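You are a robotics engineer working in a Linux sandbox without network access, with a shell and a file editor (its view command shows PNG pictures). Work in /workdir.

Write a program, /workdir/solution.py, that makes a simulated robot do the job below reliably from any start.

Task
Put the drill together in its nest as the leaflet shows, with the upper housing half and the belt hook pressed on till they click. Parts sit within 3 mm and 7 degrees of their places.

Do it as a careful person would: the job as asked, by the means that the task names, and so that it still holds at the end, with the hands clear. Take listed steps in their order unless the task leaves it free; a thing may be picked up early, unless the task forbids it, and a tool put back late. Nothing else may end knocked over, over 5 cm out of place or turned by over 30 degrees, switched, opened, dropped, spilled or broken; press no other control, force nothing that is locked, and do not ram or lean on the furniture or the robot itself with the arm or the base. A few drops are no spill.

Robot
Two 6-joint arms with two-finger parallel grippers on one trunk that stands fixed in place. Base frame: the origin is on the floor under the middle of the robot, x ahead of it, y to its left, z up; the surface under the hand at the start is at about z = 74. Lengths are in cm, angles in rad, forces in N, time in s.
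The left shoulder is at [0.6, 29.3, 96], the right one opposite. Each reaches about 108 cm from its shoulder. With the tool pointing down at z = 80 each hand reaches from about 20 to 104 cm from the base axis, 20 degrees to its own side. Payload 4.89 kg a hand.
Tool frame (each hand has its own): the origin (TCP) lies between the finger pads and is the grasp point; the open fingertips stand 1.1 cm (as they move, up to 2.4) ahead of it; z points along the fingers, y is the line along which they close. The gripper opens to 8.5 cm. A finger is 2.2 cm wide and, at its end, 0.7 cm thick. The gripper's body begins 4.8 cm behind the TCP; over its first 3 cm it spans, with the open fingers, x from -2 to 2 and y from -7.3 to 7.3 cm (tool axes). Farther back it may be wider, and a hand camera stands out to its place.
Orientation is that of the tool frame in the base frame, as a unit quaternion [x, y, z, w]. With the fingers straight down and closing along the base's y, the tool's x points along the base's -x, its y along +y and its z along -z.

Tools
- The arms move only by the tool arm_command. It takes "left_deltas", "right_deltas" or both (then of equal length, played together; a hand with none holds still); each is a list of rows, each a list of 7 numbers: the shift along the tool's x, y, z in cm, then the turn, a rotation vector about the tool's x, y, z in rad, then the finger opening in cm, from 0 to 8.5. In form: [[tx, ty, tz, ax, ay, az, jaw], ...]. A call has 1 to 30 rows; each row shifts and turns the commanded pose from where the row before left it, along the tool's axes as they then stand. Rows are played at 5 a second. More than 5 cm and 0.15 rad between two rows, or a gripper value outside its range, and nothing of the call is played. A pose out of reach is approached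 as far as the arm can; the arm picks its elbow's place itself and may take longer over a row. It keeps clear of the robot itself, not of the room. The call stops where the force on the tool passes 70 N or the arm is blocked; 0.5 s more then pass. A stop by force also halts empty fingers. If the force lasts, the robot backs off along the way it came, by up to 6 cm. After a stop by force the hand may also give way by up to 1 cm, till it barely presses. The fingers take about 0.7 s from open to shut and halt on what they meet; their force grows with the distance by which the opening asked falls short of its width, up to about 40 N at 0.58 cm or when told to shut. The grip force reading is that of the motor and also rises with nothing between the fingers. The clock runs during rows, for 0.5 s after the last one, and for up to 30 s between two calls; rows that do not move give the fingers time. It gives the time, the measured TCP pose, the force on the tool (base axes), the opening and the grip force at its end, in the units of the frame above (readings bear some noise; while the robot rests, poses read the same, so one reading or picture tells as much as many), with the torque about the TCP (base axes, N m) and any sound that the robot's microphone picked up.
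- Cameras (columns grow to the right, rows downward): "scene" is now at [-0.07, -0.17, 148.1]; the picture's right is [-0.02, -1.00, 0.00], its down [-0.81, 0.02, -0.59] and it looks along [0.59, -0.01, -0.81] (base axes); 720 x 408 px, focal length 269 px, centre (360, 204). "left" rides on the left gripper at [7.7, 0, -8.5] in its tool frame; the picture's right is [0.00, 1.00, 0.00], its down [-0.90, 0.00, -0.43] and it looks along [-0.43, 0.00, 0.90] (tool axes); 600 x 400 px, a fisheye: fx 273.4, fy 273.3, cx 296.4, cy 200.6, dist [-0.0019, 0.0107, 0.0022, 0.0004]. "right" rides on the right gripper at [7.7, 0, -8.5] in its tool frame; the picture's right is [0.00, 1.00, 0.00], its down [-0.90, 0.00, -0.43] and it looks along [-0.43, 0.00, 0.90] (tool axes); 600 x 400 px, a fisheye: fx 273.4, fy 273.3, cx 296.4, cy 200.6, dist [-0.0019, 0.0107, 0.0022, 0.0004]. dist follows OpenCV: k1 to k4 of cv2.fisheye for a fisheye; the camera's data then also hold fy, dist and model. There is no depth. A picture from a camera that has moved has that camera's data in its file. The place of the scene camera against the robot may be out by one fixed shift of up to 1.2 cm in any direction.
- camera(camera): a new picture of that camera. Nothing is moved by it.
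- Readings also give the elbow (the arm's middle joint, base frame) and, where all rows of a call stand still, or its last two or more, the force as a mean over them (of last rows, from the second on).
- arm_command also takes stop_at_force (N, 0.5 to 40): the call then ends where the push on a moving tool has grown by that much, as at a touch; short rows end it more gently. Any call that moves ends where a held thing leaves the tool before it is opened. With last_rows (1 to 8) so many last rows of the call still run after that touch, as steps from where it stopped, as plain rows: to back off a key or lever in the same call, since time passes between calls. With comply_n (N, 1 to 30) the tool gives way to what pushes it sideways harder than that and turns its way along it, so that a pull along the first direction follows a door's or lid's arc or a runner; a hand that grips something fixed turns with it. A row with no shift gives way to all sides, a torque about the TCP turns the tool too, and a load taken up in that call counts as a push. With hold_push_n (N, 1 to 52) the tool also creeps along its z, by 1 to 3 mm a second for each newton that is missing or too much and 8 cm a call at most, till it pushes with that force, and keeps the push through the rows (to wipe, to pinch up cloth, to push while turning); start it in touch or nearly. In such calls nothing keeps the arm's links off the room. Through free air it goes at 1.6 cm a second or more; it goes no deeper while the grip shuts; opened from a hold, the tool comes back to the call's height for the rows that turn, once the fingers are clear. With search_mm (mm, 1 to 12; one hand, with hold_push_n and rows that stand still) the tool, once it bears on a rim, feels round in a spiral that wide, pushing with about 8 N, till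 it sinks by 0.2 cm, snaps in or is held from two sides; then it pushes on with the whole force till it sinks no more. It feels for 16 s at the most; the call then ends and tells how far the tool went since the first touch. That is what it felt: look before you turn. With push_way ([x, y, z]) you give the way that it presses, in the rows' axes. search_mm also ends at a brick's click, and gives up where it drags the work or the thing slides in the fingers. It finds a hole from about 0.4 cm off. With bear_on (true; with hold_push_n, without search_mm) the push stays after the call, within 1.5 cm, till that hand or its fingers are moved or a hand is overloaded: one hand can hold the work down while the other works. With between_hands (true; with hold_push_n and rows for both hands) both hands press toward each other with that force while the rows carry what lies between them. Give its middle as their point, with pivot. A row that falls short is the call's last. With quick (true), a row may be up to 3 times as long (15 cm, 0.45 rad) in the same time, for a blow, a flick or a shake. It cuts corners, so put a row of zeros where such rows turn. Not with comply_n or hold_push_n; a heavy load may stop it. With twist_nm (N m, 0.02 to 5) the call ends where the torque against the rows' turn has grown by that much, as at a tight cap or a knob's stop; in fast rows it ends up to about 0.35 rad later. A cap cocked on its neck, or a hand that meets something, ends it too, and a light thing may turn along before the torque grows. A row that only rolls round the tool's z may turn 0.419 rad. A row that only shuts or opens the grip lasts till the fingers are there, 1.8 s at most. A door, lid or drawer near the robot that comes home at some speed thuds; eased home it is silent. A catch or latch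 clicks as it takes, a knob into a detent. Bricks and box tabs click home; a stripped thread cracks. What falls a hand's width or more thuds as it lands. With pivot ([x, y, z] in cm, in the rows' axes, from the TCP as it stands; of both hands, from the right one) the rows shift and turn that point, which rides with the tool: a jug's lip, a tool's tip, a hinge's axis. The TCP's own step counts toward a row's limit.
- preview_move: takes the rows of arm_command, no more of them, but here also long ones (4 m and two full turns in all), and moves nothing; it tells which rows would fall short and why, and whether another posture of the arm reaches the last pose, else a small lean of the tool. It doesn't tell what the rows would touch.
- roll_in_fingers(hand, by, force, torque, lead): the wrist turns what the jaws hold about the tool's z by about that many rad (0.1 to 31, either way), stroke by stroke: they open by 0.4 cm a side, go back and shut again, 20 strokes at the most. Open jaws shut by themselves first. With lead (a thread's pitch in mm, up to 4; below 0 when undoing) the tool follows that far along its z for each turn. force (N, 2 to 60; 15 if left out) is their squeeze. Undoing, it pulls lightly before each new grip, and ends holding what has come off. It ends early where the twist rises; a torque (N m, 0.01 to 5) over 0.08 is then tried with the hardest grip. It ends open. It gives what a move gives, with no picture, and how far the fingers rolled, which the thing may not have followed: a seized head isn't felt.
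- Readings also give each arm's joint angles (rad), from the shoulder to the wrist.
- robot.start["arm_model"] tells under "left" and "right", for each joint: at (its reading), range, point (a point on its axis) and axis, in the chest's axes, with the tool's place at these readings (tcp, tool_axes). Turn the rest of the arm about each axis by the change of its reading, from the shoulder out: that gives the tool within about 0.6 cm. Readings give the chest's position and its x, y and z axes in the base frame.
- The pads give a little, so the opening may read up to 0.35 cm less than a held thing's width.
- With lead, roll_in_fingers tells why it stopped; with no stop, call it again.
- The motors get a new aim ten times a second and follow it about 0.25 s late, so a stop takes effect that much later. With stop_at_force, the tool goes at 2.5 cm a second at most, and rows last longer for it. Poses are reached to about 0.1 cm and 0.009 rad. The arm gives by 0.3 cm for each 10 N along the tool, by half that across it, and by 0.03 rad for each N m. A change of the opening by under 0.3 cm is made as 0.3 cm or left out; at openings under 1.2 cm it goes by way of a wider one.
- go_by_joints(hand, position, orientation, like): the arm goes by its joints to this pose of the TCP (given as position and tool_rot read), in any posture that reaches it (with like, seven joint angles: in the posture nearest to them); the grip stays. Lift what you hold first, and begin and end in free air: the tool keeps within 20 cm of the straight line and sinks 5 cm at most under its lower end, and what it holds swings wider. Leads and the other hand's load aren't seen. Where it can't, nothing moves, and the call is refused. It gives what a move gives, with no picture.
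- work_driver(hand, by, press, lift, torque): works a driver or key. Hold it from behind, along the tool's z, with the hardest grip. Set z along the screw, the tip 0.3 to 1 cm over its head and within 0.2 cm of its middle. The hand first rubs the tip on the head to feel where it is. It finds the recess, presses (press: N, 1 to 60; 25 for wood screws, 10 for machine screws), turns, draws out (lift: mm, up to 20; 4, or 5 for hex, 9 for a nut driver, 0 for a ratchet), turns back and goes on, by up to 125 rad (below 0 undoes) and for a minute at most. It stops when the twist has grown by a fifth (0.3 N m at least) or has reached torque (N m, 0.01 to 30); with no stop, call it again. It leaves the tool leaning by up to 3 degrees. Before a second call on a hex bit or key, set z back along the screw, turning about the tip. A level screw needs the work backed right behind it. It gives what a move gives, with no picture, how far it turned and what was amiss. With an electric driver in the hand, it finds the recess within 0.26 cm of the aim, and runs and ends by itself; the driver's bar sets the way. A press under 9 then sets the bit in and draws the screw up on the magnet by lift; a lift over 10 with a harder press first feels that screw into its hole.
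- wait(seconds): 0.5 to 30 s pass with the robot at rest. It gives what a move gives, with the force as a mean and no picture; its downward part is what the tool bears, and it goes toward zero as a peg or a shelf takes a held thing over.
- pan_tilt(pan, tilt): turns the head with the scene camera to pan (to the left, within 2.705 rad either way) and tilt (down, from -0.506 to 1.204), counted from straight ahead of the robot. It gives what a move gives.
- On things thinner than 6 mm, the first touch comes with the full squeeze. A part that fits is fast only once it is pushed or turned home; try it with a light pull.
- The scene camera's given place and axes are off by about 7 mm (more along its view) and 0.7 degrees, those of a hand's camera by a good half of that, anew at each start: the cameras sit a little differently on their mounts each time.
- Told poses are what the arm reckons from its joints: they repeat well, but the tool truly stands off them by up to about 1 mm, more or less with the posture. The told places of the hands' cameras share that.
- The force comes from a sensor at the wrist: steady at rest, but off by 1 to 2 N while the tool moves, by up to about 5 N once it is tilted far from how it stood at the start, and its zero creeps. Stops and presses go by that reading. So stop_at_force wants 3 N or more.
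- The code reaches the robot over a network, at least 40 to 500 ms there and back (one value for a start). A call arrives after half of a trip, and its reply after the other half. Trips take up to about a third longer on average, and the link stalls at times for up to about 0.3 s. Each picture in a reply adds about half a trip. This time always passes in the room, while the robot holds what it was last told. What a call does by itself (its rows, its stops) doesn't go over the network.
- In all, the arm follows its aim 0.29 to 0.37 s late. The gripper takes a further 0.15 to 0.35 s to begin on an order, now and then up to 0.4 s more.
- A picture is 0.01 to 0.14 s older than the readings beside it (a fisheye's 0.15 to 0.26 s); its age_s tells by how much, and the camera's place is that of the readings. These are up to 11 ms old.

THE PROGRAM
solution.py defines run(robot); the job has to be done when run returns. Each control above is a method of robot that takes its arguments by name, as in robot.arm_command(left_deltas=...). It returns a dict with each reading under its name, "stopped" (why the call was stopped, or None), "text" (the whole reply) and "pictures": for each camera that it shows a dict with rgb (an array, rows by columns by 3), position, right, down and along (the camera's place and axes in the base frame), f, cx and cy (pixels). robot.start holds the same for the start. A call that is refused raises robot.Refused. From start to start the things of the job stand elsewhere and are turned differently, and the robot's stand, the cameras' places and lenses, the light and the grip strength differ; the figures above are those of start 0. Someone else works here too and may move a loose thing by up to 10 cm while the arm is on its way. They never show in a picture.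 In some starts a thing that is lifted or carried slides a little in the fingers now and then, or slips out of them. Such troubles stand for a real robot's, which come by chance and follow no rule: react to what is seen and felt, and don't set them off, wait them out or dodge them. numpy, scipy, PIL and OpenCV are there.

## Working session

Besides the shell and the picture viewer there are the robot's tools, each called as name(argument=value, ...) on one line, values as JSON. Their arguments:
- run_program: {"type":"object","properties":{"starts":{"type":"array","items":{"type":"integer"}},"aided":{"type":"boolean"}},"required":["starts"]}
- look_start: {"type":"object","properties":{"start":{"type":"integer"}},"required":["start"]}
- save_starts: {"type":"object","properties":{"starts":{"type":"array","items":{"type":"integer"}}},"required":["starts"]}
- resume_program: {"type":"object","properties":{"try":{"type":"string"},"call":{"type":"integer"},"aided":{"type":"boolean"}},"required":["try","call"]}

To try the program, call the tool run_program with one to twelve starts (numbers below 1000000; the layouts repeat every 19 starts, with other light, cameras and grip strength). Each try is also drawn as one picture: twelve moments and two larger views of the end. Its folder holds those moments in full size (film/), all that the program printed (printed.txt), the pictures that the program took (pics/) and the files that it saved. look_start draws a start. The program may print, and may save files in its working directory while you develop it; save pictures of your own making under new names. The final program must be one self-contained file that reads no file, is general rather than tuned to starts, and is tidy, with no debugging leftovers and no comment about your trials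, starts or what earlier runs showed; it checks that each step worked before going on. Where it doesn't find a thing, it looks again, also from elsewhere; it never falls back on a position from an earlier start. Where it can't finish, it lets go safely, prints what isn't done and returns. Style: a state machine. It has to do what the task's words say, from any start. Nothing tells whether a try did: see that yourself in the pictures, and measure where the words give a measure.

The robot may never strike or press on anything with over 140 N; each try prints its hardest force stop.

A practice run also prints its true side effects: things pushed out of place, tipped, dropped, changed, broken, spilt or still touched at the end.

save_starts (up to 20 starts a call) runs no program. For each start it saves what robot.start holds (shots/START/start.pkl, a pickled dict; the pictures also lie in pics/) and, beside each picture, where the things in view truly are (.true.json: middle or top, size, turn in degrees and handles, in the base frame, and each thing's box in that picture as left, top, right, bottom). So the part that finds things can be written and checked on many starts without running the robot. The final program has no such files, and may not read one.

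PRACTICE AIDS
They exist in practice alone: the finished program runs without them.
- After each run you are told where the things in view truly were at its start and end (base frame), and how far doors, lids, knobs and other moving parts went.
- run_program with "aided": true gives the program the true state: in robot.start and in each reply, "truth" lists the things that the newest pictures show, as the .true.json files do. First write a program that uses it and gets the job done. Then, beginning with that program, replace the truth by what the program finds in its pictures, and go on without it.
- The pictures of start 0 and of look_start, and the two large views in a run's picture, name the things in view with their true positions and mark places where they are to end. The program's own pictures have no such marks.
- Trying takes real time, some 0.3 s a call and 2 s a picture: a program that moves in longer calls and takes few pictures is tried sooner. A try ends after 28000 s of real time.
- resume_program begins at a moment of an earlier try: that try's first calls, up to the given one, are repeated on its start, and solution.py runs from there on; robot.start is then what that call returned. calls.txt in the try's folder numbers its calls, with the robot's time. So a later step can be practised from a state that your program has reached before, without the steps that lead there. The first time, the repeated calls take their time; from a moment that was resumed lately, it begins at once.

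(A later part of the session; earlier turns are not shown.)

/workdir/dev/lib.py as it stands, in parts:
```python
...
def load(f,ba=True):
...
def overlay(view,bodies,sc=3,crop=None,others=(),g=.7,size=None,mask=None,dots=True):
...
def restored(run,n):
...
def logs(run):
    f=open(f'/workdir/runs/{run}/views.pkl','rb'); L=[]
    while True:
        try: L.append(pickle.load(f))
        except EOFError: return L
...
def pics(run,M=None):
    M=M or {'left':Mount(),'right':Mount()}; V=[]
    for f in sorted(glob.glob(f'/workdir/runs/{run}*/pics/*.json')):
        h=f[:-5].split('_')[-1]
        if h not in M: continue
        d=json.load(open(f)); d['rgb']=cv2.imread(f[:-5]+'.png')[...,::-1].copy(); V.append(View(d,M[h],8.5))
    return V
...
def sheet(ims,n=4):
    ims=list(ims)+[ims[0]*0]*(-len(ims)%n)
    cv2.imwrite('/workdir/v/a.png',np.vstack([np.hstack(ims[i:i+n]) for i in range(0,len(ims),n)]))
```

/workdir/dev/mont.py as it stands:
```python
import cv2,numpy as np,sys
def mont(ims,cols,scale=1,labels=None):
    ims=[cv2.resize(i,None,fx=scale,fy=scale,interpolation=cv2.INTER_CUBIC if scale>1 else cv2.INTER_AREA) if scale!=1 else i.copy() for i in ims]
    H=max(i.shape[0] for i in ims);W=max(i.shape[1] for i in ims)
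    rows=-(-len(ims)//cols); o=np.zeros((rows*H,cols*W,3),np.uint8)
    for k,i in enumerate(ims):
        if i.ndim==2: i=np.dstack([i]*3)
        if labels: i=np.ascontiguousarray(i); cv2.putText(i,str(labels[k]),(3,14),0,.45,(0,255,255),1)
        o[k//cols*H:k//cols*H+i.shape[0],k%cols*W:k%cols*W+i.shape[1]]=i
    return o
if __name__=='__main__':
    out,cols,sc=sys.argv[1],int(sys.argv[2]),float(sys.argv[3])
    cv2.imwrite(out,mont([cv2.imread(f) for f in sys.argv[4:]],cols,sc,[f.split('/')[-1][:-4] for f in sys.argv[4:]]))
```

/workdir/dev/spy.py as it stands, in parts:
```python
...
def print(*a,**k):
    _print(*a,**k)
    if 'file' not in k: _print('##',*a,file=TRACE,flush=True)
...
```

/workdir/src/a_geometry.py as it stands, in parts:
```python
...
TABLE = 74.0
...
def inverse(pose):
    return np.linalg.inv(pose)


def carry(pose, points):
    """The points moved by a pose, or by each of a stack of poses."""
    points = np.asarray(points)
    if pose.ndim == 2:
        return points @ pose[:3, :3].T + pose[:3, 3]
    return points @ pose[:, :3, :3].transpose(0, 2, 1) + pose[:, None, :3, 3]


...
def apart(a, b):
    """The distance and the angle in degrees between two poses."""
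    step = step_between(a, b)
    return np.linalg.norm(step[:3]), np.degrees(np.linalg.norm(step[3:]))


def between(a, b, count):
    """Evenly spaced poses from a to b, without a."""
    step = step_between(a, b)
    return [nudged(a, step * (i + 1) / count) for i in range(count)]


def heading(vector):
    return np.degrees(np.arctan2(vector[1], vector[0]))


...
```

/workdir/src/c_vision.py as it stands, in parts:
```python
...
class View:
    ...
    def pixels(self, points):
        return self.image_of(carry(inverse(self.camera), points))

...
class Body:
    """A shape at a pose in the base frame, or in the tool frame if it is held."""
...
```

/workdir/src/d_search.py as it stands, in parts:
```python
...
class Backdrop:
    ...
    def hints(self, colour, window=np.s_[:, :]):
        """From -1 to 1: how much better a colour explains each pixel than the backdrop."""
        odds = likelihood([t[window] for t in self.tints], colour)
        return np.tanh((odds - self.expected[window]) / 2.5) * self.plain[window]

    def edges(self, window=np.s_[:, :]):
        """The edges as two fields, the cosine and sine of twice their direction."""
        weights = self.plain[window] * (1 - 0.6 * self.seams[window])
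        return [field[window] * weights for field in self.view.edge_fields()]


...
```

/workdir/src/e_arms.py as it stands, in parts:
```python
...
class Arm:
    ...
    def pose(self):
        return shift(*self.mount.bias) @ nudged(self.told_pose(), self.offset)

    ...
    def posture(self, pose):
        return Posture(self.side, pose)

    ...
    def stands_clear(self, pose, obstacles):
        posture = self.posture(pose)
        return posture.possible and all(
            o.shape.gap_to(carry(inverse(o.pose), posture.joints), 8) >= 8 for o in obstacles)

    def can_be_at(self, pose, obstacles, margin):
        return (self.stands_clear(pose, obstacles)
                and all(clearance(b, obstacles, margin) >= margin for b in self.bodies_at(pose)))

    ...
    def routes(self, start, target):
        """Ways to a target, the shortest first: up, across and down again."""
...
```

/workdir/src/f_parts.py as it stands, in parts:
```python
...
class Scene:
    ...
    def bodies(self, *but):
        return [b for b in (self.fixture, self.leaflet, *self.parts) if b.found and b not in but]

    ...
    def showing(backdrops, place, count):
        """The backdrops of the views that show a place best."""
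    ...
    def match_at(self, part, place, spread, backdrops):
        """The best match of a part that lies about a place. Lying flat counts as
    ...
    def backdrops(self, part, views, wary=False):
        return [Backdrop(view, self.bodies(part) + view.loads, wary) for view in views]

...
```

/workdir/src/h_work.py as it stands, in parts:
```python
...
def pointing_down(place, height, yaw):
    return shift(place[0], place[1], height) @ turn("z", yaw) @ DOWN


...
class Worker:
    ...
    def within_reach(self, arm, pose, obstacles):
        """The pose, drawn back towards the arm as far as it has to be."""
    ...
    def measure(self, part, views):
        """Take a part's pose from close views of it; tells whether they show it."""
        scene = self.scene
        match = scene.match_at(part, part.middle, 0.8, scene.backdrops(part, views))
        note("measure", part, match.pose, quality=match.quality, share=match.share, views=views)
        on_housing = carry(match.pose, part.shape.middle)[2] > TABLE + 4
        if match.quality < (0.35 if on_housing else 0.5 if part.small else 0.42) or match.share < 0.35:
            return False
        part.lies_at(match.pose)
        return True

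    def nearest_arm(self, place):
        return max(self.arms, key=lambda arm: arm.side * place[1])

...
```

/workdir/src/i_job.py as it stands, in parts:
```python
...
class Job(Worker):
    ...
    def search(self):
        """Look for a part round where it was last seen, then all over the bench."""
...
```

```bash
cd /workdir/dev && export OMP_NUM_THREADS=1 OPENBLAS_NUM_THREADS=1 && cat > t41.py <<'E'
from lib import *
w=restored('032_start71',70); sc=w.scene; part=w.part
print(part.name,part.last_seen,'fixture',sc.fixture.position,heading(sc.fixture.pose[:3,0]),[a.pose[:3,3] for a in w.arms])
print('local',carry(inverse(sc.fixture.pose),part.last_seen))
place=part.last_seen; arm=w.nearest_arm(place)
pan = arm.posture(pointing_down(place, TABLE + 16, 0)).pan
obstacles=sc.bodies()
for yaw in (-60,60):
    target=w.within_reach(arm, pointing_down(place, TABLE + 16, pan + yaw), sc.bodies())
    print(yaw,None if target is None else (target[:3,3],vars(arm.posture(target))))
    if target is None: continue
    for route in list(arm.routes(arm.pose,target))[:8]:
        poses=[route[0]]
        for a,b in zip(route[:-2],route[1:-1]):
            d,an=apart(a,b); poses+=between(a,b,int(max(d/2.5,an/12))+1)
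        print(''.join('.' if arm.can_be_at(p,obstacles,.8) else 'p' if not arm.posture(p).possible else 's' if not arm.stands_clear(p,obstacles) else 'c' for p in poses),[int(arm.posture(p).roll) for p in poses[::3]],[int(arm.posture(p).bend) for p in poses[::3]])
# true positions of all parts relative to fixture over all layouts
import glob
for s in range(19):
    T=json.load(open(glob.glob(f'/workdir/shots/{s}/pics/*scene.true.json')[0]))
    if s==0: print(str(T)[:600])
E
python t41.py; ls /workdir/shots/0/pics
```

```text
lamp module [26.73  4.74 74.85] fixture [59.47  7.93 74.  ] -90.06223646911339 [array([ 35.  ,  57.99, 102.91]), array([ 34.88, -58.05, 102.94])]
local [  3.23 -32.74   0.93]
-60 (array([26.73,  4.74, 90.  ]), {'pan': np.float64(-42.59194861020735), 'bend': np.float64(128.68346937253511), 'roll': np.float64(-59.99999999999999), 'joints': array([[ 26.73,   4.74, 114.2 ],
       [ 19.37,  11.51, 114.2 ],
       [ 27.97,  20.86, 114.2 ]]), 'possible': np.True_})
.....pppppppp........... [-52, -58, -60, -60, -57, -54, -54, -57] [126, 131, 135, 138, 140, 139, 137, 132]
.....ppppppppp........... [-52, -57, -60, -59, -56, -54, -53, -55, -59] [126, 131, 135, 138, 140, 139, 137, 134, 128]
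.....ppppppppp........... [-52, -56, -58, -56, -52, -51, -51, -54, -59] [126, 131, 135, 138, 140, 139, 137, 134, 128]
.....ppppppppp........... [-52, -58, -62, -62, -59, -56, -55, -56, -59] [126, 131, 135, 138, 140, 139, 137, 134, 128]
...pppppppppppppppp....... [-52, -60, -67, -69, -62, -46, -43, -48, -56] [126, 133, 138, 142, 144, 145, 143, 138, 131]
...pppppppppppppppp....... [-52, -59, -65, -67, -58, -43, -41, -47, -56] [126, 133, 138, 142, 144, 145, 143, 138, 131]
...pppppppppppppppp....... [-52, -61, -68, -72, -65, -49, -45, -49, -57] [126, 133, 138, 142, 144, 145, 143, 138, 131]
.....pppppppp........... [-52, -58, -60, -60, -57, -54, -54, -57] [126, 131, 135, 138, 140, 139, 137, 132]
60 (array([26.73,  4.74, 90.  ]), {'pan': np.float64(-42.59194861020735), 'bend': np.float64(128.68346937253511), 'roll': np.float64(60.00000000000001), 'joints': array([[ 26.73,   4.74, 114.2 ],
       [ 19.37,  11.51, 114.2 ],
       [ 27.97,  20.86, 114.2 ]]), 'possible': np.True_})
.....pppppppp........... [-52, -42, -29, -13, 5, 23, 39, 52] [126, 131, 135, 138, 140, 139, 137, 132]
.....ppppppppp........... [-52, -42, -30, -14, 3, 20, 36, 49, 60] [126, 131, 135, 138, 140, 139, 137, 134, 128]
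.....ppppppppp........... [-52, -56, -58, -56, -52, -21, 8, 35, 60] [126, 131, 135, 138, 140, 139, 137, 134, 128]
.....ppppppppp........... [-52, -28, -2, 27, 59, 63, 64, 63, 60] [126, 131, 135, 138, 140, 139, 137, 134, 128]
...pppppppppppppppp....... [-52, -46, -39, -28, -6, 23, 41, 51, 58] [126, 133, 138, 142, 144, 145, 143, 138, 131]
...pppppppppppppppp....... [-52, -59, -65, -67, -58, -23, 8, 32, 53] [126, 133, 138, 142, 144, 145, 143, 138, 131]
...pppppppppppppppp....... [-52, -33, -13, 10, 45, 70, 74, 70, 62] [126, 133, 138, 142, 144, 145, 143, 138, 131]
.....pppppppp........... [-52, -42, -29, -13, 5, 23, 39, 52] [126, 131, 135, 138, 140, 139, 137, 132]
{'time_s': 0.0, 'things': [{'name': 'lower housing half', 'centre': [59.4, 13.0, 76.3], 'size': [12.4, 20.2, 4.5], 'yaw': -90.0, 'tilt': 0, 'foot_top_z': [74.0, 78.5], 'box': [295, 164, 332, 216]}, {'name': 'drive unit', 'centre': [49.8, -16.3, 77.2], 'size': [19.4, 5.1, 5.1], 'yaw': -21.0, 'tilt': 12, 'foot_top_z': [73.3, 81.0], 'box': [387, 185, 413, 238]}, {'name': 'speed trigger', 'centre': [62.7, -53.9, 74.9], 'size': [4.5, 2.7, 1.9], 'yaw': -33.0, 'tilt': 0, 'foot_top_z': [74.0, 75.9], 'box': [494, 176, 505, 189]}, {'name': 'motor controller', 'centre': [43.0, -45.5, 74.9], 'size': [2.0,
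000_left.json
000_left.png
000_left.true.json
000_right.json
000_right.png
000_right.true.json
000_scene.json
000_scene.png
000_scene.true.json
```

View /workdir/runs/032_start71/film.png

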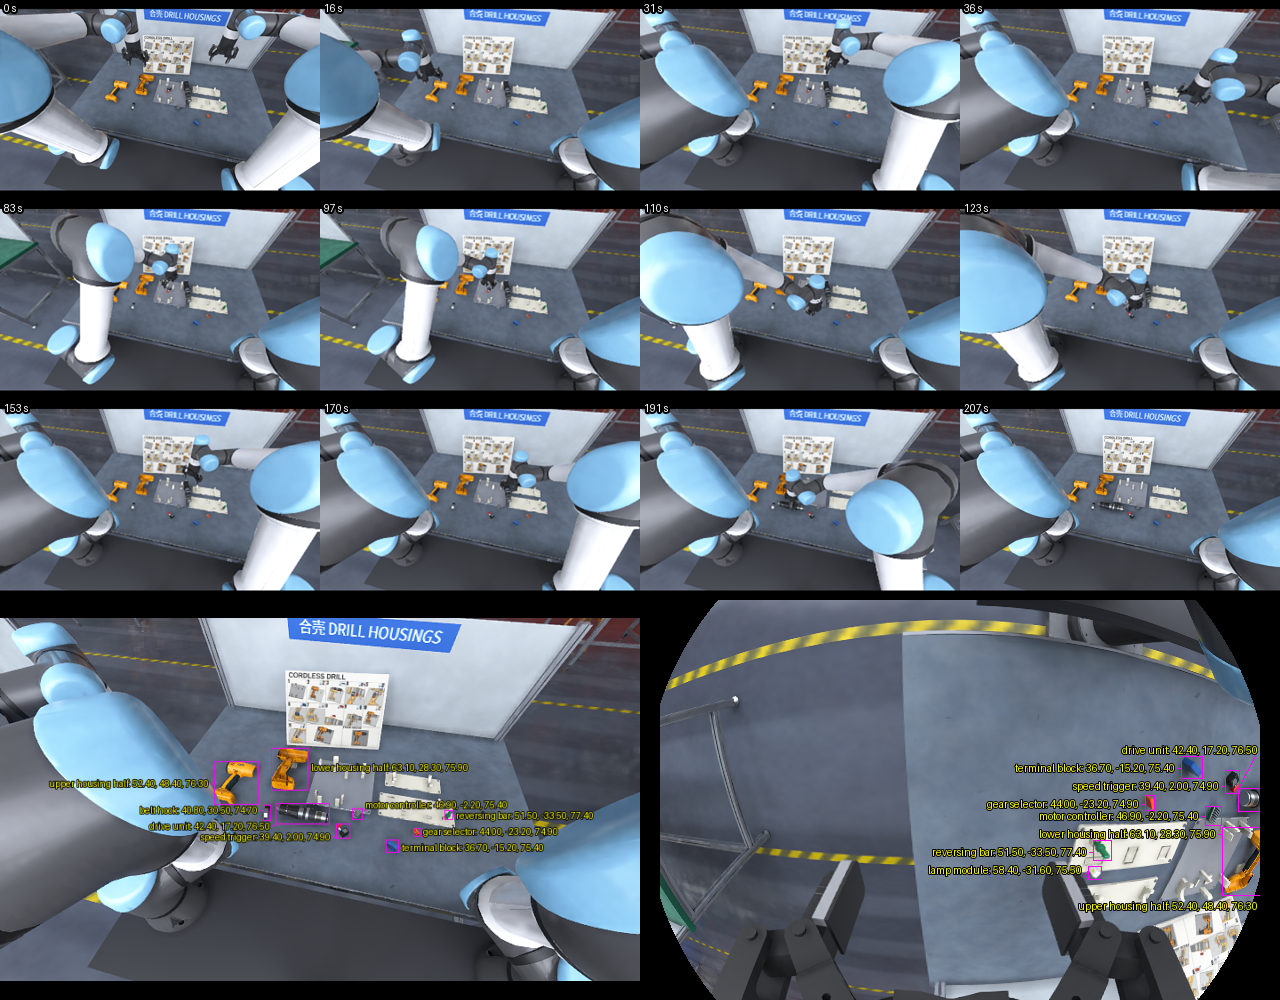

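```bash
cd /workdir/dev && export OMP_NUM_THREADS=1 OPENBLAS_NUM_THREADS=1 && cat > t42.py <<'E'
from lib import *
import time
ims=[]
for run in ('032_start71','032_start44'):
    w=restored(run,18); sc=w.scene; part=sc.parts[5]
    V=pics(run,{a.name:a.mount for a in w.arms})[:10]
    T=[l for l in logs(run) if part.name in l['truth']][0]['truth'][part.name]
    print(run,T, 'fixture',sc.fixture.position)
    part.found=False
    t=time.time(); M=sc.search(part,V); print(time.time()-t)
    for m in M: print('  ',m.pose[:3,3],carry(inverse(sc.fixture.pose),m.pose[:3,3]),round(m.quality,2),round(m.merit,2),round(m.share,2),round(m.edges,2))
    B=sc.backdrops(part,V,True)
    for place in (M[0].pose[:3,3],np.array(T['centre'])):
        bs=sc.showing(B,place,3); m=sc.match_at(part,place,.7,bs); print('at',place,m.pose[:3,3],m.quality,m.merit,m.share,[round(np.linalg.norm(b.view.eye-place)) for b in bs])
        ims+=[overlay(b.view,[Body(part.shape,m.pose)],crop=(place,4),size=300) for b in bs]+[np.zeros((300,300,3),np.uint8)]*(3-len(bs))
sheet(ims,3)
E
python t42.py; cd ..; grep -h "survey" runs/02[5-9]*/trace.txt runs/03*/trace.txt | awk '{print $3,$4,$5,$6}' | sed 's/quality=//;s/merits=\[//;s/\]//' | sort -k1,1 -k2,2n | awk '{a[$1]=a[$1]" "$2"/"$3} END{for(k in a) print k,a[k]}' | cut -c1-420
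```

```text
032_start71 {'name': 'lamp module', 'centre': [58.4, -31.6, 75.5], 'size': [1.1, 1.4, 1.9], 'yaw': 60.0, 'tilt': 0, 'foot_top_z': [74.6, 76.5]} fixture [59.47  7.93 74.  ]
3.369265556335449
   [26.73  4.74 74.78] [  3.23 -32.74   0.86] 0.45 1.31 0.82 0.23
   [25.78 -1.46 74.54] [  9.42 -33.68   0.63] 0.3 0.45 0.33 0.13
   [24.55 46.08 74.82] [-38.12 -34.96   0.92] 0.34 0.39 0.2 0.15
at [26.73  4.74 74.78] [26.68  4.78 74.76] 0.44876543741481667 1.3106434875119555 0.7888764027364253 [48, 49]
at [ 58.4 -31.6  75.5] [ 58.36 -31.65  75.53] 0.25259727236569707 0.37916674934407907 0.9913943926259786 [27, 35, 37]
032_start44 {'name': 'lamp module', 'centre': [69.9, -18.0, 75.7], 'size': [1.1, 1.4, 1.9], 'yaw': 88.0, 'tilt': 0, 'foot_top_z': [74.8, 76.7]} fixture [ 59.51 -17.12  74.  ]
3.3821887969970703
   [ 23.5  -56.67  75.73] [ 39.56 -36.01   1.74] 0.64 2.53 1.0 0.31
   [ 69.88 -18.1   75.72] [ 0.98 10.37  1.7 ] 0.61 2.52 0.99 0.37
   [ 46.91 -12.21  74.93] [ -4.91 -12.6    0.96] 0.57 1.28 0.57 0.3
   [ 23.5  -50.02  75.73] [ 32.91 -36.01   1.75] 0.49 0.6 0.19 0.26
   [ 25.88 -44.07  75.63] [ 26.95 -33.63   1.65] 0.28 0.28 0.24 0.15
   [ 79.08 -61.41  75.76] [44.29 19.58  1.65] 0.29 0.26 0.25 0.29
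at [ 23.5  -56.67  75.73] [ 22.49 -56.68  75.03] 0.645174830197887 2.55244276657477 0.9958404424645527 [72]
at [ 69.9 -18.   75.7] [ 69.88 -18.1   75.72] 0.6077204121973159 2.5196003397022735 0.9941583228822592 [34, 33, 44]
reversi  0.34/1.82 0.54/1.84 0.56/1.63 0.57/1.82 0.57/2.05 0.58/1.77 0.58/1.81 0.58/2.17 0.58/2.24 0.59/1.62 0.59/1.84 0.59/1.86 0.59/1.95 0.60/1.91 0.60/2.09 0.60/2.1 0.60/2.14 0.61/2.24 0.61/2.76 0.62/2.02 0.62/2.11 0.62/2.15 0.62/2.17 0.62/2.23 0.62/2.24 0.62/2.29 0.62/2.38 0.62/2.44 0.62/2.58 0.63/2.06 0.63/2.43 0.64/2.69
445  survey=[8,/41,
36,  18,/8
447  survey=[8,/34, survey=[8,/39, survey=[8,/42, survey=[9,/39,
37,  18,/8
termina  0.65/5.28 0.65/6.4 0.69/8.04 0.73/8.73 0.77/5.93 0.79/9.25 0.79/9.91 0.80/8.97 0.81/11.96 0.81/12.04 0.82/8.63 0.83/11.95 0.83/8.41 0.84/8.9 0.84/9.97 0.85/9.01 0.85/9.52 0.85/9.82 0.86/11.4 0.86/9.33 0.86/9.83 0.87/8.32 0.87/9.66 0.88/8.81 0.90/9.29 0.91/12.87 0.92/13.59 0.92/9.98 0.93/13.2 0.93/13.56 0.93/8.13 0.99/9.5
speed  0.62/7.77 0.68/8.5 0.68/8.83 0.69/8.46 0.69/8.68 0.70/9.26 0.70/9.31 0.71/9.24 0.74/8.31 0.74/9.61 0.74/9.76 0.74/9.77 0.75/9.74 0.76/10.13 0.76/9.58 0.76/9.79 0.77/10.36 0.77/9.96 0.79/11.02 0.80/10.52 0.80/10.52 0.81/11.27 0.83/11.02 0.85/11.07 0.85/11.15 0.86/11.48 0.86/9.17 0.87/11.43 0.87/11.88 0.89/11.98 0.90/12.13 0.92/12.13
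lower  0.79/122.12 0.82/118.3 0.82/118.93 0.83/109.97 0.83/131.86 0.84/116.49 0.84/117.16 0.84/118.15 0.84/130.99 0.84/131.53 0.85/116.77 0.85/117.04 0.85/122.03 0.86/113.52 0.86/122.16 0.86/123.58 0.86/130.65 0.86/133.08 0.86/137.69 0.87/114.78 0.87/115.53 0.87/135.48 0.88/122.56 0.88/132. 0.89/118.73 0.89/125.53 0.89/136.63 0.89/139.99 0.89/146.48 0.90/123.33 0.91/127.38 0.94/150.73
43,  18,/8 18,/8
38,  18,/8 18,/8
motor  0.40/4.79 0.40/4.85 0.42/5.24 0.43/5.39 0.44/5.66 0.45/6.18 0.47/6.02 0.48/6.35 0.49/6.09 0.49/6.33 0.51/6.41 0.51/6.48 0.51/6.95 0.52/7.61 0.53/7.07 0.54/6.64 0.56/7.67 0.58/7.97 0.59/7.68 0.62/8.81 0.66/8.77 0.66/9.41 0.68/10.02 0.68/10.28 0.68/9.53 0.68/9.81 0.68/9.99 0.70/10.46 0.72/10.86 0.73/11.22 0.73/11.32 0.74/11.58
drive  0.43/25.81 0.51/30.22 0.54/31.15 0.56/28.89 0.61/32.72 0.61/40.44 0.61/44.36 0.64/34.92 0.64/47.55 0.64/47.86 0.65/42.92 0.65/45.52 0.67/47.74 0.69/48.15 0.70/48.46 0.71/51.48 0.73/56.45 0.73/56.75 0.74/51.04 0.74/53.03 0.75/55.36 0.76/51.69 0.76/57.85 0.78/59.88 0.79/59.39 0.80/56.69 0.80/59.78 0.80/60.7 0.82/62.84 0.83/61.47 0.86/63.01 0.87/64.64
449  survey=[8,/42,
39,  18,/8 18,/8
16,  6,/2
gear  0.69/2.94 0.71/2.9 0.72/2.95 0.72/3.03 0.73/3.13 0.73/3.13 0.74/3.1 0.76/3.42 0.78/4.17 0.79/3.21 0.80/3.51 0.80/3.51 0.81/3.15 0.81/3.52 0.81/3.67 0.82/3.43 0.82/3.92 0.83/3.59 0.83/3.86 0.88/4. 0.88/4.21 0.89/3.88 0.89/4.18 0.90/3.9 0.90/4.23 0.93/3.52 0.93/4.25 0.95/5.14 0.97/5.35 0.98/5.24 1.02/5.65 1.05/5.38
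upper  0.80/66.39 0.87/114.77 0.90/97.94 0.91/91.2 0.92/125.32 0.93/125.71 0.94/119.84 0.94/123.22 0.95/115.77 0.95/124.08 0.95/96.53 0.96/115.96 0.96/128.05 0.96/94.02 0.97/102.41 0.97/113.94 0.97/117.58 0.97/120.91 0.98/105.34 0.98/105.84 0.98/123.95 0.99/109.83 0.99/121.43 1.00/135.99 1.01/105.75 1.01/112.81 1.01/146.27 1.03/100.98 1.03/124.16 1.04/144.06 1.05/131.45 1.06/143.84
52,  18,/8
belt  0.64/7.3 0.65/7.21 0.70/8.55 0.71/8.84 0.71/9.23 0.72/9.04 0.74/9.41 0.74/9.5 0.74/9.53 0.75/9.21 0.75/9.47 0.75/9.67 0.76/9.43 0.76/9.56 0.76/9.77 0.77/8.94 0.78/10.06 0.78/9.3 0.78/9.77 0.78/9.81 0.78/9.9 0.79/10.18 0.79/9.86 0.80/10.25 0.80/10.28 0.80/9.67 0.81/9.56 0.82/10.5 0.83/10.68 0.84/11.61 0.87/11.85 0.88/12.07
lamp  0.45/1.31 0.48/1.45 0.52/1.43 0.52/1.73 0.53/1.84 0.57/2.29 0.60/2.23 0.60/2.46 0.61/2.09 0.61/2.1 0.64/2.53 0.66/2.66 0.66/2.68 0.66/2.71 0.67/2.67 0.68/2.85 0.70/2.77 0.71/2.85 0.71/2.91 0.71/3.08 0.72/2.9 0.73/3.09 0.73/3.13 0.75/2.73 0.75/2.84 0.75/3.22 0.75/3.31 0.76/3.29 0.77/3.45 0.85/3.08 0.85/3.45 0.86/3.17
54,  18,/8
49,  18,/8 18,/8
441  survey=[8,/38,
31,  18,/8 18,/8
415  survey=[8,/42,
425  survey=[8,/41,
416  survey=[9,/40,
```

View /workdir/v/a.png

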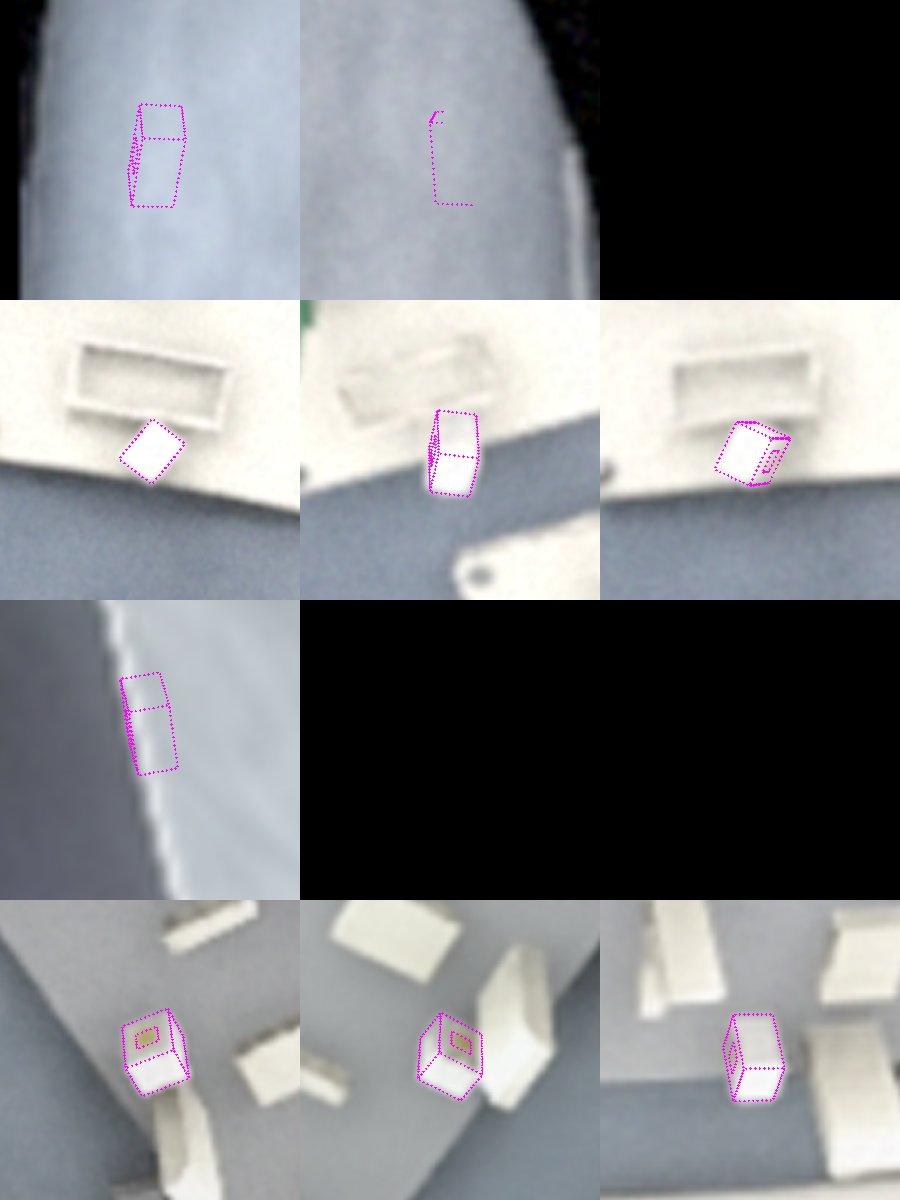

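```bash
cd /workdir && cat src/c_vision.py; grep -H "lamp" runs/0{2[5-9],3}*/trace.txt | grep -E "survey|measure|relook" | cut -c6-150 | awk '{print $1,$3,$5,$6,$7,$8}' | sed 's/.trace.txt//' | tr '\n' ';' | sed 's/quality=//g;s/share=//g;s/distance=[0-9.]* angle=[0-9.]*//g' | cut -c1-200 >/dev/null
```

```text
# ----------------------------------------------------------------------------
# Pictures, and fitting shapes to their edges.
# ----------------------------------------------------------------------------

TOOL_IN_CAMERA = inverse(pose_of((7.7, 0, -8.5), np.array(
    [[0, 1, 0], unit([-0.9022, 0, -0.4313]), unit([-0.4313, 0, 0.9022])]).T))
OPPONENT = np.float32([[0.33, 0.34, 0.33], [0.6, -0.6, 0], [0.3, 0.3, -0.6]])


class Mount:
    """Where a hand's camera truly sits, relative to where it is told to be, and the
    small shift that makes this arm's readings agree with the other's."""

    def __init__(self):
        self.pose = np.eye(4)
        self.bias = np.zeros(3)
        self.rays = None


class View:
    """One picture of a hand's fisheye camera."""

    def __init__(self, picture, mount, opening, loads=()):
        self.rgb, self.mount, self.opening, self.loads = picture["rgb"], mount, opening, list(loads)
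        u, _, vt = np.linalg.svd(np.array([picture[k] for k in ("right", "down", "along")]))
        self.reading = pose_of(picture["position"], (u @ vt).T)
        self.focal = np.float32([picture["f"], picture.get("fy", picture["f"])])
        self.centre = np.float32([picture["cx"], picture["cy"]])
        self.distortion = np.float32(picture.get("dist", np.zeros(4)))
        self.cache = {}

    @property
    def told(self):
        return shift(*self.mount.bias) @ self.reading

    @property
    def tool(self):
        return self.told @ TOOL_IN_CAMERA

    @property
    def camera(self):
        return self.told @ self.mount.pose

    @property
    def eye(self):
        return self.camera[:3, 3]

    def image_of(self, local):
        """The pixels of points given in the camera's frame."""
        off_axis = np.hypot(local[..., 0], local[..., 1]) + 1e-9
        angle = np.arctan2(off_axis, local[..., 2])
        k, square = self.distortion, angle * angle
        bent = angle * (1 + square * (k[0] + square * (k[1] + square * (k[2] + square * k[3]))))
        return local[..., :2] * (bent / off_axis)[..., None] * self.focal + self.centre

    def pixels(self, points):
        return self.image_of(carry(inverse(self.camera), points))

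    def local_rays(self):
        """The direction of each pixel in the camera's frame."""
        if self.mount.rays is None:
            flat = (np.indices(self.rgb.shape[1::-1]).T - self.centre) / self.focal
            bent = np.linalg.norm(flat, axis=-1, keepdims=True) + 1e-9
            angle, k = bent, self.distortion
            for _ in range(6):
                square = angle * angle
                angle = bent / (1 + square * (k[0] + square * (k[1] + square * (k[2] + square * k[3]))))
            self.mount.rays = np.float32(np.concatenate([flat / bent * np.sin(angle), np.cos(angle)], -1))
        return self.mount.rays

    @staticmethod
    def sample(image, pixels, blend=cv2.INTER_LINEAR):
        """The image's values at an array of pixels; 0 outside the image."""
        flat = pixels.reshape(-1, 2).astype(np.float32)
        count = len(flat)
        grid = np.zeros((count // 512 + 1, 512, 2), np.float32)
        grid.reshape(-1, 2)[:count] = flat
        values = cv2.remap(image, grid, None, blend)
        return values.reshape(-1, *image.shape[2:])[:count].reshape(pixels.shape[:-1] + image.shape[2:])

    def remembered(self, key, make):
        if key not in self.cache:
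            self.cache[key] = make()
        return self.cache[key]

    def lit(self):
        """The mask of pixels within the lens's circle."""
        def make():
            mask = np.zeros(self.rgb.shape[:2], np.uint8)
            cv2.circle(mask, tuple(int(c) for c in self.centre), 296, 1, -1)
            mask[:2] = mask[-2:] = mask[:, :2] = mask[:, -2:] = 0
            return mask
        return self.remembered("lit", make)

    def outline(self, solids, pose, grow):
        """The mask of pixels that the solids cover."""
        mask = np.zeros(self.rgb.shape[:2], np.uint8)
        for solid in solids:
            ends = np.array([e[:2] for e in solid.edges])
            points = np.concatenate([ends[:, 0] + t * (ends[:, 1] - ends[:, 0]) for t in (0, 0.5, 1)])
            pixels = self.pixels(carry(pose, points)).clip(-2000, 2000)
            cv2.fillConvexPoly(mask, cv2.convexHull(np.int32(pixels * 8)), 1, shift=3)
        return cv2.dilate(mask, np.ones((2 * grow + 1,) * 2, np.uint8))

    def free(self):
        """The mask of pixels that the hand does not cover."""
        def make():
            return self.lit() & (1 - self.outline(hand_solids(self.opening), self.tool, 2))
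        return self.remembered(("free", self.mount.pose.round(2).tobytes()), make)

    def gradients(self, blur):
        """The gradients of brightness and of two colour differences, along u and v."""
        def make():
            image = cv2.GaussianBlur(self.rgb.astype(np.float32) @ OPPONENT.T, (0, 0), blur)
            return [cv2.Scharr(image, -1, *way) / 32 for way in ((1, 0), (0, 1))]
        return self.remembered(("gradients", blur), make)

    def edge_fields(self):
        """The cosine and sine of twice the gradient's direction, fading off the edges."""
        def make():
            gu, gv = self.gradients(0.7)
            cos, sin = (gu * gu - gv * gv).sum(2), 2 * (gu * gv).sum(2)
            ridge = cv2.dilate(np.hypot(cos, sin), np.ones((3, 3), np.uint8)) + 16
            return cos / ridge, sin / ridge
        return self.remembered("edges", make)

    def edge_strength(self, pixels, normals, blur):
        """How strong an edge across the given normals is at the pixels."""
        gu, gv = (self.sample(g, pixels) for g in self.gradients(blur))
        nu, nv = normals[..., :1].astype(np.float32), normals[..., 1:].astype(np.float32)
        across, along = gu * nu + gv * nv, gv * nu - gu * nv
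        return np.sqrt((across * across - along * along).sum(-1).clip(0))


class Body:
    """A shape at a pose in the base frame, or in the tool frame if it is held."""

    def __init__(self, shape, pose, held=False, name=None):
        self.shape, self.pose, self.held, self.name = shape, np.array(pose), held, name

    def pose_in(self, view):
        return view.tool @ self.pose if self.held else self.pose

    @property
    def position(self):
        return self.pose[:3, 3]

    @property
    def middle(self):
        return carry(self.pose, self.shape.middle)

    def lowest(self):
        return carry(self.pose, self.shape.corners)[:, 2].min()


def unhidden(view, points, others):
    """Which points in the base frame none of the other bodies hides in the view."""
    clear = np.ones(len(points), bool)
    eye = view.eye
    sight = unit(points - eye)
    for other in others:
        pose = other.pose_in(view)
        towards = pose[:3, 3] - eye
        near = clear & (np.linalg.norm(np.cross(sight, towards), axis=1) < other.shape.radius)
        if near.any():
            back = inverse(pose)
            clear[near] = ~other.shape.hides(carry(back, points[near]), carry(back, eye))
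    return clear


def edges_in_view(view, body, others=()):
    """The indices of the body's edge points that the view shows."""
    pose = body.pose_in(view)
    seen = body.shape.edges_seen(carry(inverse(pose), view.eye))
    points = carry(pose, body.shape.points[seen])
    mask = view.lit() if body.name == "fingers" else view.free()
    inside = view.sample(mask, view.pixels(points), cv2.INTER_NEAREST) > 0
    seen, points = seen[inside], points[inside]
    return seen[unhidden(view, points, [o for o in others if o is not body])]


def edge_geometry(view, pose, shape, seen):
    """For edge points: their places, pixels, normals in the picture, and the
    gradient in space of their pixel along that normal."""
    points = carry(pose, shape.points[seen])
    moved = view.pixels(points + np.vstack([np.zeros(3), 0.01 * np.eye(3)])[:, None])
    slopes = (moved[1:] - moved[0]) / 0.01
    tangents = np.einsum("nk,knj->nj", shape.tangents[seen] @ pose[:3, :3].T, slopes)
    normals = unit(tangents)[:, ::-1] * [1, -1]
    return points, moved[0], normals, np.einsum("knj,nj->nk", slopes, normals)


def edge_offsets(view, pixels, normals, reach):
    """How far along each normal the likeliest edge lies, and how sure that is."""
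    blur = 0.7 if reach < 5 else 1.2
    step = max(0.5, reach / 12)
    along = np.arange(-reach - step, reach + 1.5 * step, step)
    strength = view.edge_strength(pixels[:, None] + along[:, None] * normals[:, None],
                                  normals[:, None], blur)
    before, middle, after = strength[:, :-2], strength[:, 1:-1], strength[:, 2:]
    peak = (middle >= before) & (middle > after)
    merit = peak * middle / (middle + 12) * np.exp(-(along[1:-1] / reach) ** 2)
    best = merit.argmax(1)
    rows = np.arange(len(best))
    a, b, c = before[rows, best], middle[rows, best], after[rows, best]
    offsets = along[1:-1][best] + step * 0.5 * (a - c) / np.minimum(a - 2 * b + c, -1e-6)
    return offsets, peak[rows, best] * b * b / (b * b + 25)


def fit(views, bodies, leeways, reaches=(4, 3, 2, 2, 1.5), others=(), mounts=(), priors=None):
    """Move the bodies, and the given camera mounts, till their edges lie on those in
    the views. leeways and priors tell how far each body may be from which pose."""
    priors = priors or [b.pose.copy() for b in bodies]
    spread = np.concatenate(list(leeways) + [leeway(0.6, 0.6, 0.7, 0.7)] * len(mounts))
    stiffness = 1 / np.maximum(spread, 1e-5) ** 2
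    seen = {}
    for round_, reach in enumerate(reaches):
        rows, misses, weights = [], [], []
        for (i, body), (j, view) in itertools.product(enumerate(bodies), enumerate(views)):
            if round_ % 3 == 0:
                seen[i, j] = edges_in_view(view, body, list(others) + list(bodies))
            if len(seen[i, j]) < 4:
                continue
            pose = body.pose_in(view)
            points, pixels, normals, slopes = edge_geometry(view, pose, body.shape, seen[i, j])
            offsets, sure = edge_offsets(view, pixels, normals, reach)
            row = np.zeros((len(points), len(spread)))
            frame = view.tool[:3, :3] if body.held else np.eye(3)
            row[:, 6 * i:6 * i + 6] = np.c_[slopes @ frame, np.cross(points - pose[:3, 3], slopes) @ frame]
            if view.mount in mounts:
                k = 6 * (len(bodies) + list(mounts).index(view.mount))
                frame = view.told[:3, :3]
                row[:, k:k + 6] = -np.c_[slopes @ frame, np.cross(points - view.eye, slopes) @ frame]
            rows.append(row)
            misses.append(offsets)
            weights.append(sure * 0.5)
        if not rows:
            return
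        rows, misses, weights = np.vstack(rows), np.concatenate(misses), np.concatenate(weights)
        drift = np.concatenate([step_between(p, b.pose) for p, b in zip(priors, bodies)]
                               + [step_between(np.eye(4), m.pose) for m in mounts])
        step = np.zeros(len(spread))
        for scale in (0.7 * reach, 0.4 * reach, 0.3 * reach):
            weight = weights / (1 + ((misses - rows @ step) / scale) ** 2) ** 2
            step = np.linalg.solve((rows.T * weight) @ rows + np.diag(stiffness),
                                   rows.T @ (weight * misses) - stiffness * drift)
        for thing, change in zip(list(bodies) + list(mounts), step.reshape(-1, 6)):
            thing.pose = nudged(thing.pose, change)
```

```bash
cd /workdir/dev && export OMP_NUM_THREADS=1 OPENBLAS_NUM_THREADS=1 && cat > t43.py <<'E'
import json,glob,cv2,numpy as np
for s in range(19):
    T={}
    for f in glob.glob(f'/workdir/shots/{s}/pics/*.true.json'):
        for t in json.load(open(f))['things']: T[t['name']]=t
    t=T.get('lamp module'); print(s,t and (t['centre'],t['tilt'],t['foot_top_z']))
E
python t43.py; cd ..; for r in runs/02[5-9]* runs/03*; do echo -n "$r "; grep -E "(survey|measure|relook) lamp" $r/trace.txt 2>/dev/null| grep -o "quality=[0-9.]*" | sed 's/quality=//' | tr '\n' ' '; n=${r##*start}; echo " L$((n%19))"; done | sort -k1.14 | awk '{print $NF, $0}' | sort -V | cut -c1-100
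```

```text
0 ([65.2, -15.5, 75.7], 0, [74.8, 76.7])
1 ([82.0, 9.4, 75.7], 0, [74.8, 76.7])
2 ([64.9, -34.7, 74.5], 90, [74.0, 75.1])
3 ([85.4, -18.5, 75.5], 0, [74.6, 76.5])
4 ([79.1, 3.6, 75.7], 0, [74.8, 76.7])
5 ([82.6, -43.6, 74.9], 0, [74.0, 75.9])
6 ([69.9, -18.0, 75.7], 0, [74.8, 76.7])
7 ([64.1, 7.9, 75.7], 0, [74.8, 76.7])
8 ([95.3, -17.8, 74.9], 0, [74.0, 75.9])
9 ([61.5, 7.4, 75.7], 0, [74.8, 76.7])
10 None
11 ([58.1, -8.0, 74.9], 0, [74.0, 75.9])
12 ([57.0, -34.6, 74.7], 90, [74.0, 75.4])
13 ([68.3, -2.8, 75.7], 0, [74.8, 76.7])
14 ([58.4, -31.6, 75.5], 0, [74.6, 76.5])
15 ([65.4, -2.3, 75.7], 0, [74.8, 76.7])
16 ([69.6, 0.9, 75.7], 0, [74.8, 76.7])
17 ([77.1, -37.3, 74.9], 0, [74.0, 75.9])
18 ([47.0, 0.8, 74.9], 0, [74.0, 75.9])
L0 runs/030_start38 0.61 0.75 0.76  L0
L0 runs/031_start57 0.61 0.76 0.76 0.84 0.87  L0
L1 runs/025_start20 0.70 0.85 1.03 0.93 0.88  L1
L1 runs/029_start39 0.71 0.88 1.00 0.88 0.96  L1
L1 runs/030_start58 0.60 0.77 0.94  L1
L2 runs/029_start40 0.77 0.91 0.87 0.83 0.88  L2
L3 runs/029_start41 0.53 0.58 0.57  L3
L3 runs/030_start22 0.52 0.54 0.58  L3
L4 runs/026_start23 0.68 0.78  0.91 0.85 0.99 0.93 0.92  L4
L4 runs/030_start42 0.66 0.78 0.89  L4
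L5 runs/027_start24 0.85 0.90 0.94  L5
L5 runs/028_start24  L5
L5 runs/032_start43 0.86 0.84 0.91  L5
L6 runs/027_start25 0.60 0.80 0.82 0.81 0.91  L6
L6 runs/032_start44 0.64  L6
L7 runs/027_start26 0.66 0.83 0.78 0.90 0.88 1.00  L7
L7 runs/032_start45 0.72 0.81 0.96 0.85 0.88  L7
L8 runs/029_start27 0.73 0.74 0.87 0.94  L8
L8 runs/032_start46 0.76 0.78 0.82 0.96  L8
L9 runs/027_start28 0.66 0.87 0.93 0.88 0.96  L9
L10 runs/029_start29 0.75 0.91  0.86 0.88 0.88 0.93  L10
L12 runs/025_start31 0.85 0.95 0.79 0.86 0.91  L12
L13 runs/026_start32 0.71 0.87 0.94 0.85 0.97  L13
L14 runs/030_start33 0.52  L14
L14 runs/031_start52 0.48  L14
L14 runs/032_start71 0.45  L14
L15 runs/026_start34 0.57 0.81 0.92 0.84 0.96  L15
L16 runs/030_start35 0.71 0.83 0.98  L16
L16 runs/031_start54 0.67 0.77 0.99 0.84 0.95  L16
L17 runs/030_start74 0.75  L17
L17 runs/031_start93 0.73 0.27 0.96 0.93 0.92  L17
L18 runs/030_start37 0.75  L18
L18 runs/031_start56 0.75 0.85 0.88  L18
```

```bash
cd /workdir/dev && export OMP_NUM_THREADS=1 OPENBLAS_NUM_THREADS=1 && grep -H "lamp" ../runs/03{0_start33,1_start52,0_start22}/trace.txt ../runs/029_start41/trace.txt | grep -E "survey|measure|relook" | cut -c8-170; cat > t44.py <<'E'
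from lib import *
ims=[]
for run in ('032_start71','031_start52','030_start33','029_start41','030_start22'):
    w=restored(run,18); sc=w.scene; part=sc.parts[5]
    V=pics(run,{a.name:a.mount for a in w.arms})
    n=int(run.split('start')[1])%19; place=np.array((58.4,-31.6,75.5) if n==14 else (85.4,-18.5,75.5))
    part.found=False
    V=[v for v in V[:10]]
    B=sc.backdrops(part,V,True)
    bs=sc.showing(B,place,3); m=sc.match_at(part,place,.7,bs); print(run,m.pose[:3,3],m.quality,m.merit,m.edges,[round(np.linalg.norm(b.view.eye-place)) for b in bs])
    b=bs[0]; v=b.view
    top=carry(m.pose,(0,0,.92)); 
    for nm,p in (('top',top),('tray',carry(sc.fixture.pose,(29,-7,.6))),('tray',carry(sc.fixture.pose,(23,-8,.6))),('mat',carry(sc.fixture.pose,(30,-14,0)))):
        u,vv=np.int32(v.pixels(p)+.5); pat=v.rgb[vv-2:vv+3,u-2:u+3].reshape(-1,3); print('   ',nm,pat.mean(0),pat.std(0),[round(float(t[vv,u]),3) for t in b.tints])
    ims+=[overlay(b.view,[],crop=(place,4),size=240,g=3) for b in bs]
    px=np.int32(v.pixels(place)); r=int(4*273/np.linalg.norm(place-v.eye))
    for mp in (b.hints('white'),np.hypot(*b.edges())*2-1):
        c=mp[px[1]-r:px[1]+r,px[0]-r:px[0]+r]; ims.append(cv2.resize(np.uint8(np.dstack([(c+1)*127]*3)),(240,240),interpolation=cv2.INTER_NEAREST))
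sheet(ims,5)
E
python t44.py
```

```text
/030_start33/trace.txt: 18 survey lamp quality=0.52 merits=[1.43 0.09] | e-t[ 0.04 -0.01  0.03] t0
/031_start52/trace.txt: 18 survey lamp quality=0.48 merits=[1.45 1.33] | e-t[-0.06  0.03  0.03] t0
/030_start22/trace.txt: 18 survey lamp quality=0.52 merits=[1.73 0.48] | e-t[0.09 0.09 0.04] t0
/030_start22/trace.txt:169 measure lamp quality=0.54 share=1.00 | e-t[0.05 0.04 0.04] t0
/030_start22/trace.txt:171 relook lamp distance=0.02 angle=1.68 quality=0.58 share=1.00 | e-t[0.03 0.03 0.04] t0
/029_start41/trace.txt: 18 survey lamp quality=0.53 merits=[1.84 0.34] | e-t[ 0.13 -0.03  0.03] t0
/029_start41/trace.txt:265 measure lamp quality=0.58 share=1.00 | e-t[ 0.07 -0.07  0.04] t0
/029_start41/trace.txt:267 relook lamp distance=0.01 angle=1.13 quality=0.57 share=1.00 | e-t[ 0.07 -0.07  0.04] t0
032_start71 [ 58.36 -31.65  75.53] 0.25259727236569707 0.37916674934407907 0.25918370769637394 [27, 35, 37]
    top [253.76 253.72 253.4 ] [1.7  1.89 1.77] [0.652, 0.092, 0.124]
    tray [253.4  253.96 245.84] [1.5  1.34 1.89] [0.638, 0.091, 0.147]
    tray [254.12 254.44 247.16] [1.45 1.06 3.13] [0.648, 0.091, 0.144]
    mat [69.96 70.44 73.72] [2.54 2.25 2.82] [-0.523, 0.058, 0.105]
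031_start52 [ 58.36 -31.58  75.53] 0.4836872998096301 1.468120595649002 0.26183307915422116 [27, 36, 46]
    top [254.68 254.6  254.52] [0.47 0.49 0.5 ] [0.625, 0.109, 0.081]
    tray [254.92 254.92 249.28] [0.27 0.27 1.08] [0.619, 0.111, 0.103]
    tray [254.84 254.84 246.68] [0.37 0.37 0.68] [0.616, 0.111, 0.113]
    mat [64.76 65.92 66.  ] [2.44 2.33 2.56] [-0.62, 0.093, 0.082]Traceback (most recent call last):
  File "/workdir/dev/t44.py", line 10, in <module>
    bs=sc.showing(B,place,3); m=sc.match_at(part,place,.7,bs); print(run,m.pose[:3,3],m.quality,m.merit,m.edges,[round(np.linalg.norm(b.view.eye-place)) for b in bs])
                                ~~~~~~~~~~~^^^^^^^^^^^^^^^^^^
  File "/workdir/src/f_parts.py", line 166, in match_at
    leaning = locate(shape, guesses, backdrops, others, leeway(9, 0.5, 10, 90))
  File "/workdir/src/d_search.py", line 212, in locate
    poses = best_distinct(shape, poses, merits(poses, blur), count, 2.5 * blur)
                                        ~~~~~~^^^^^^^^^^^^^
  File "/workdir/src/d_search.py", line 205, in merits
    return np.concatenate([
           ~~~~~~~~~~~~~~^^
        sum(w * merit(shape, e.roughly(poses[i:i + 1500], blur)) for w, e in zip(weights, evidence))
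        ^^^^^^^^^^^^^^^^^^^^^^^^^^^^^^^^^^^^^^^^^^^^^^^^^^^^^^^^^^^^^^^^^^^^^^^^^^^^^^^^^^^^^^^^^^^^
        for i in range(0, len(poses), 1500)])
        ^^^^^^^^^^^^^^^^^^^^^^^^^^^^^^^^^^^^^
ValueError: zero-dimensional arrays cannot be concatenated
```

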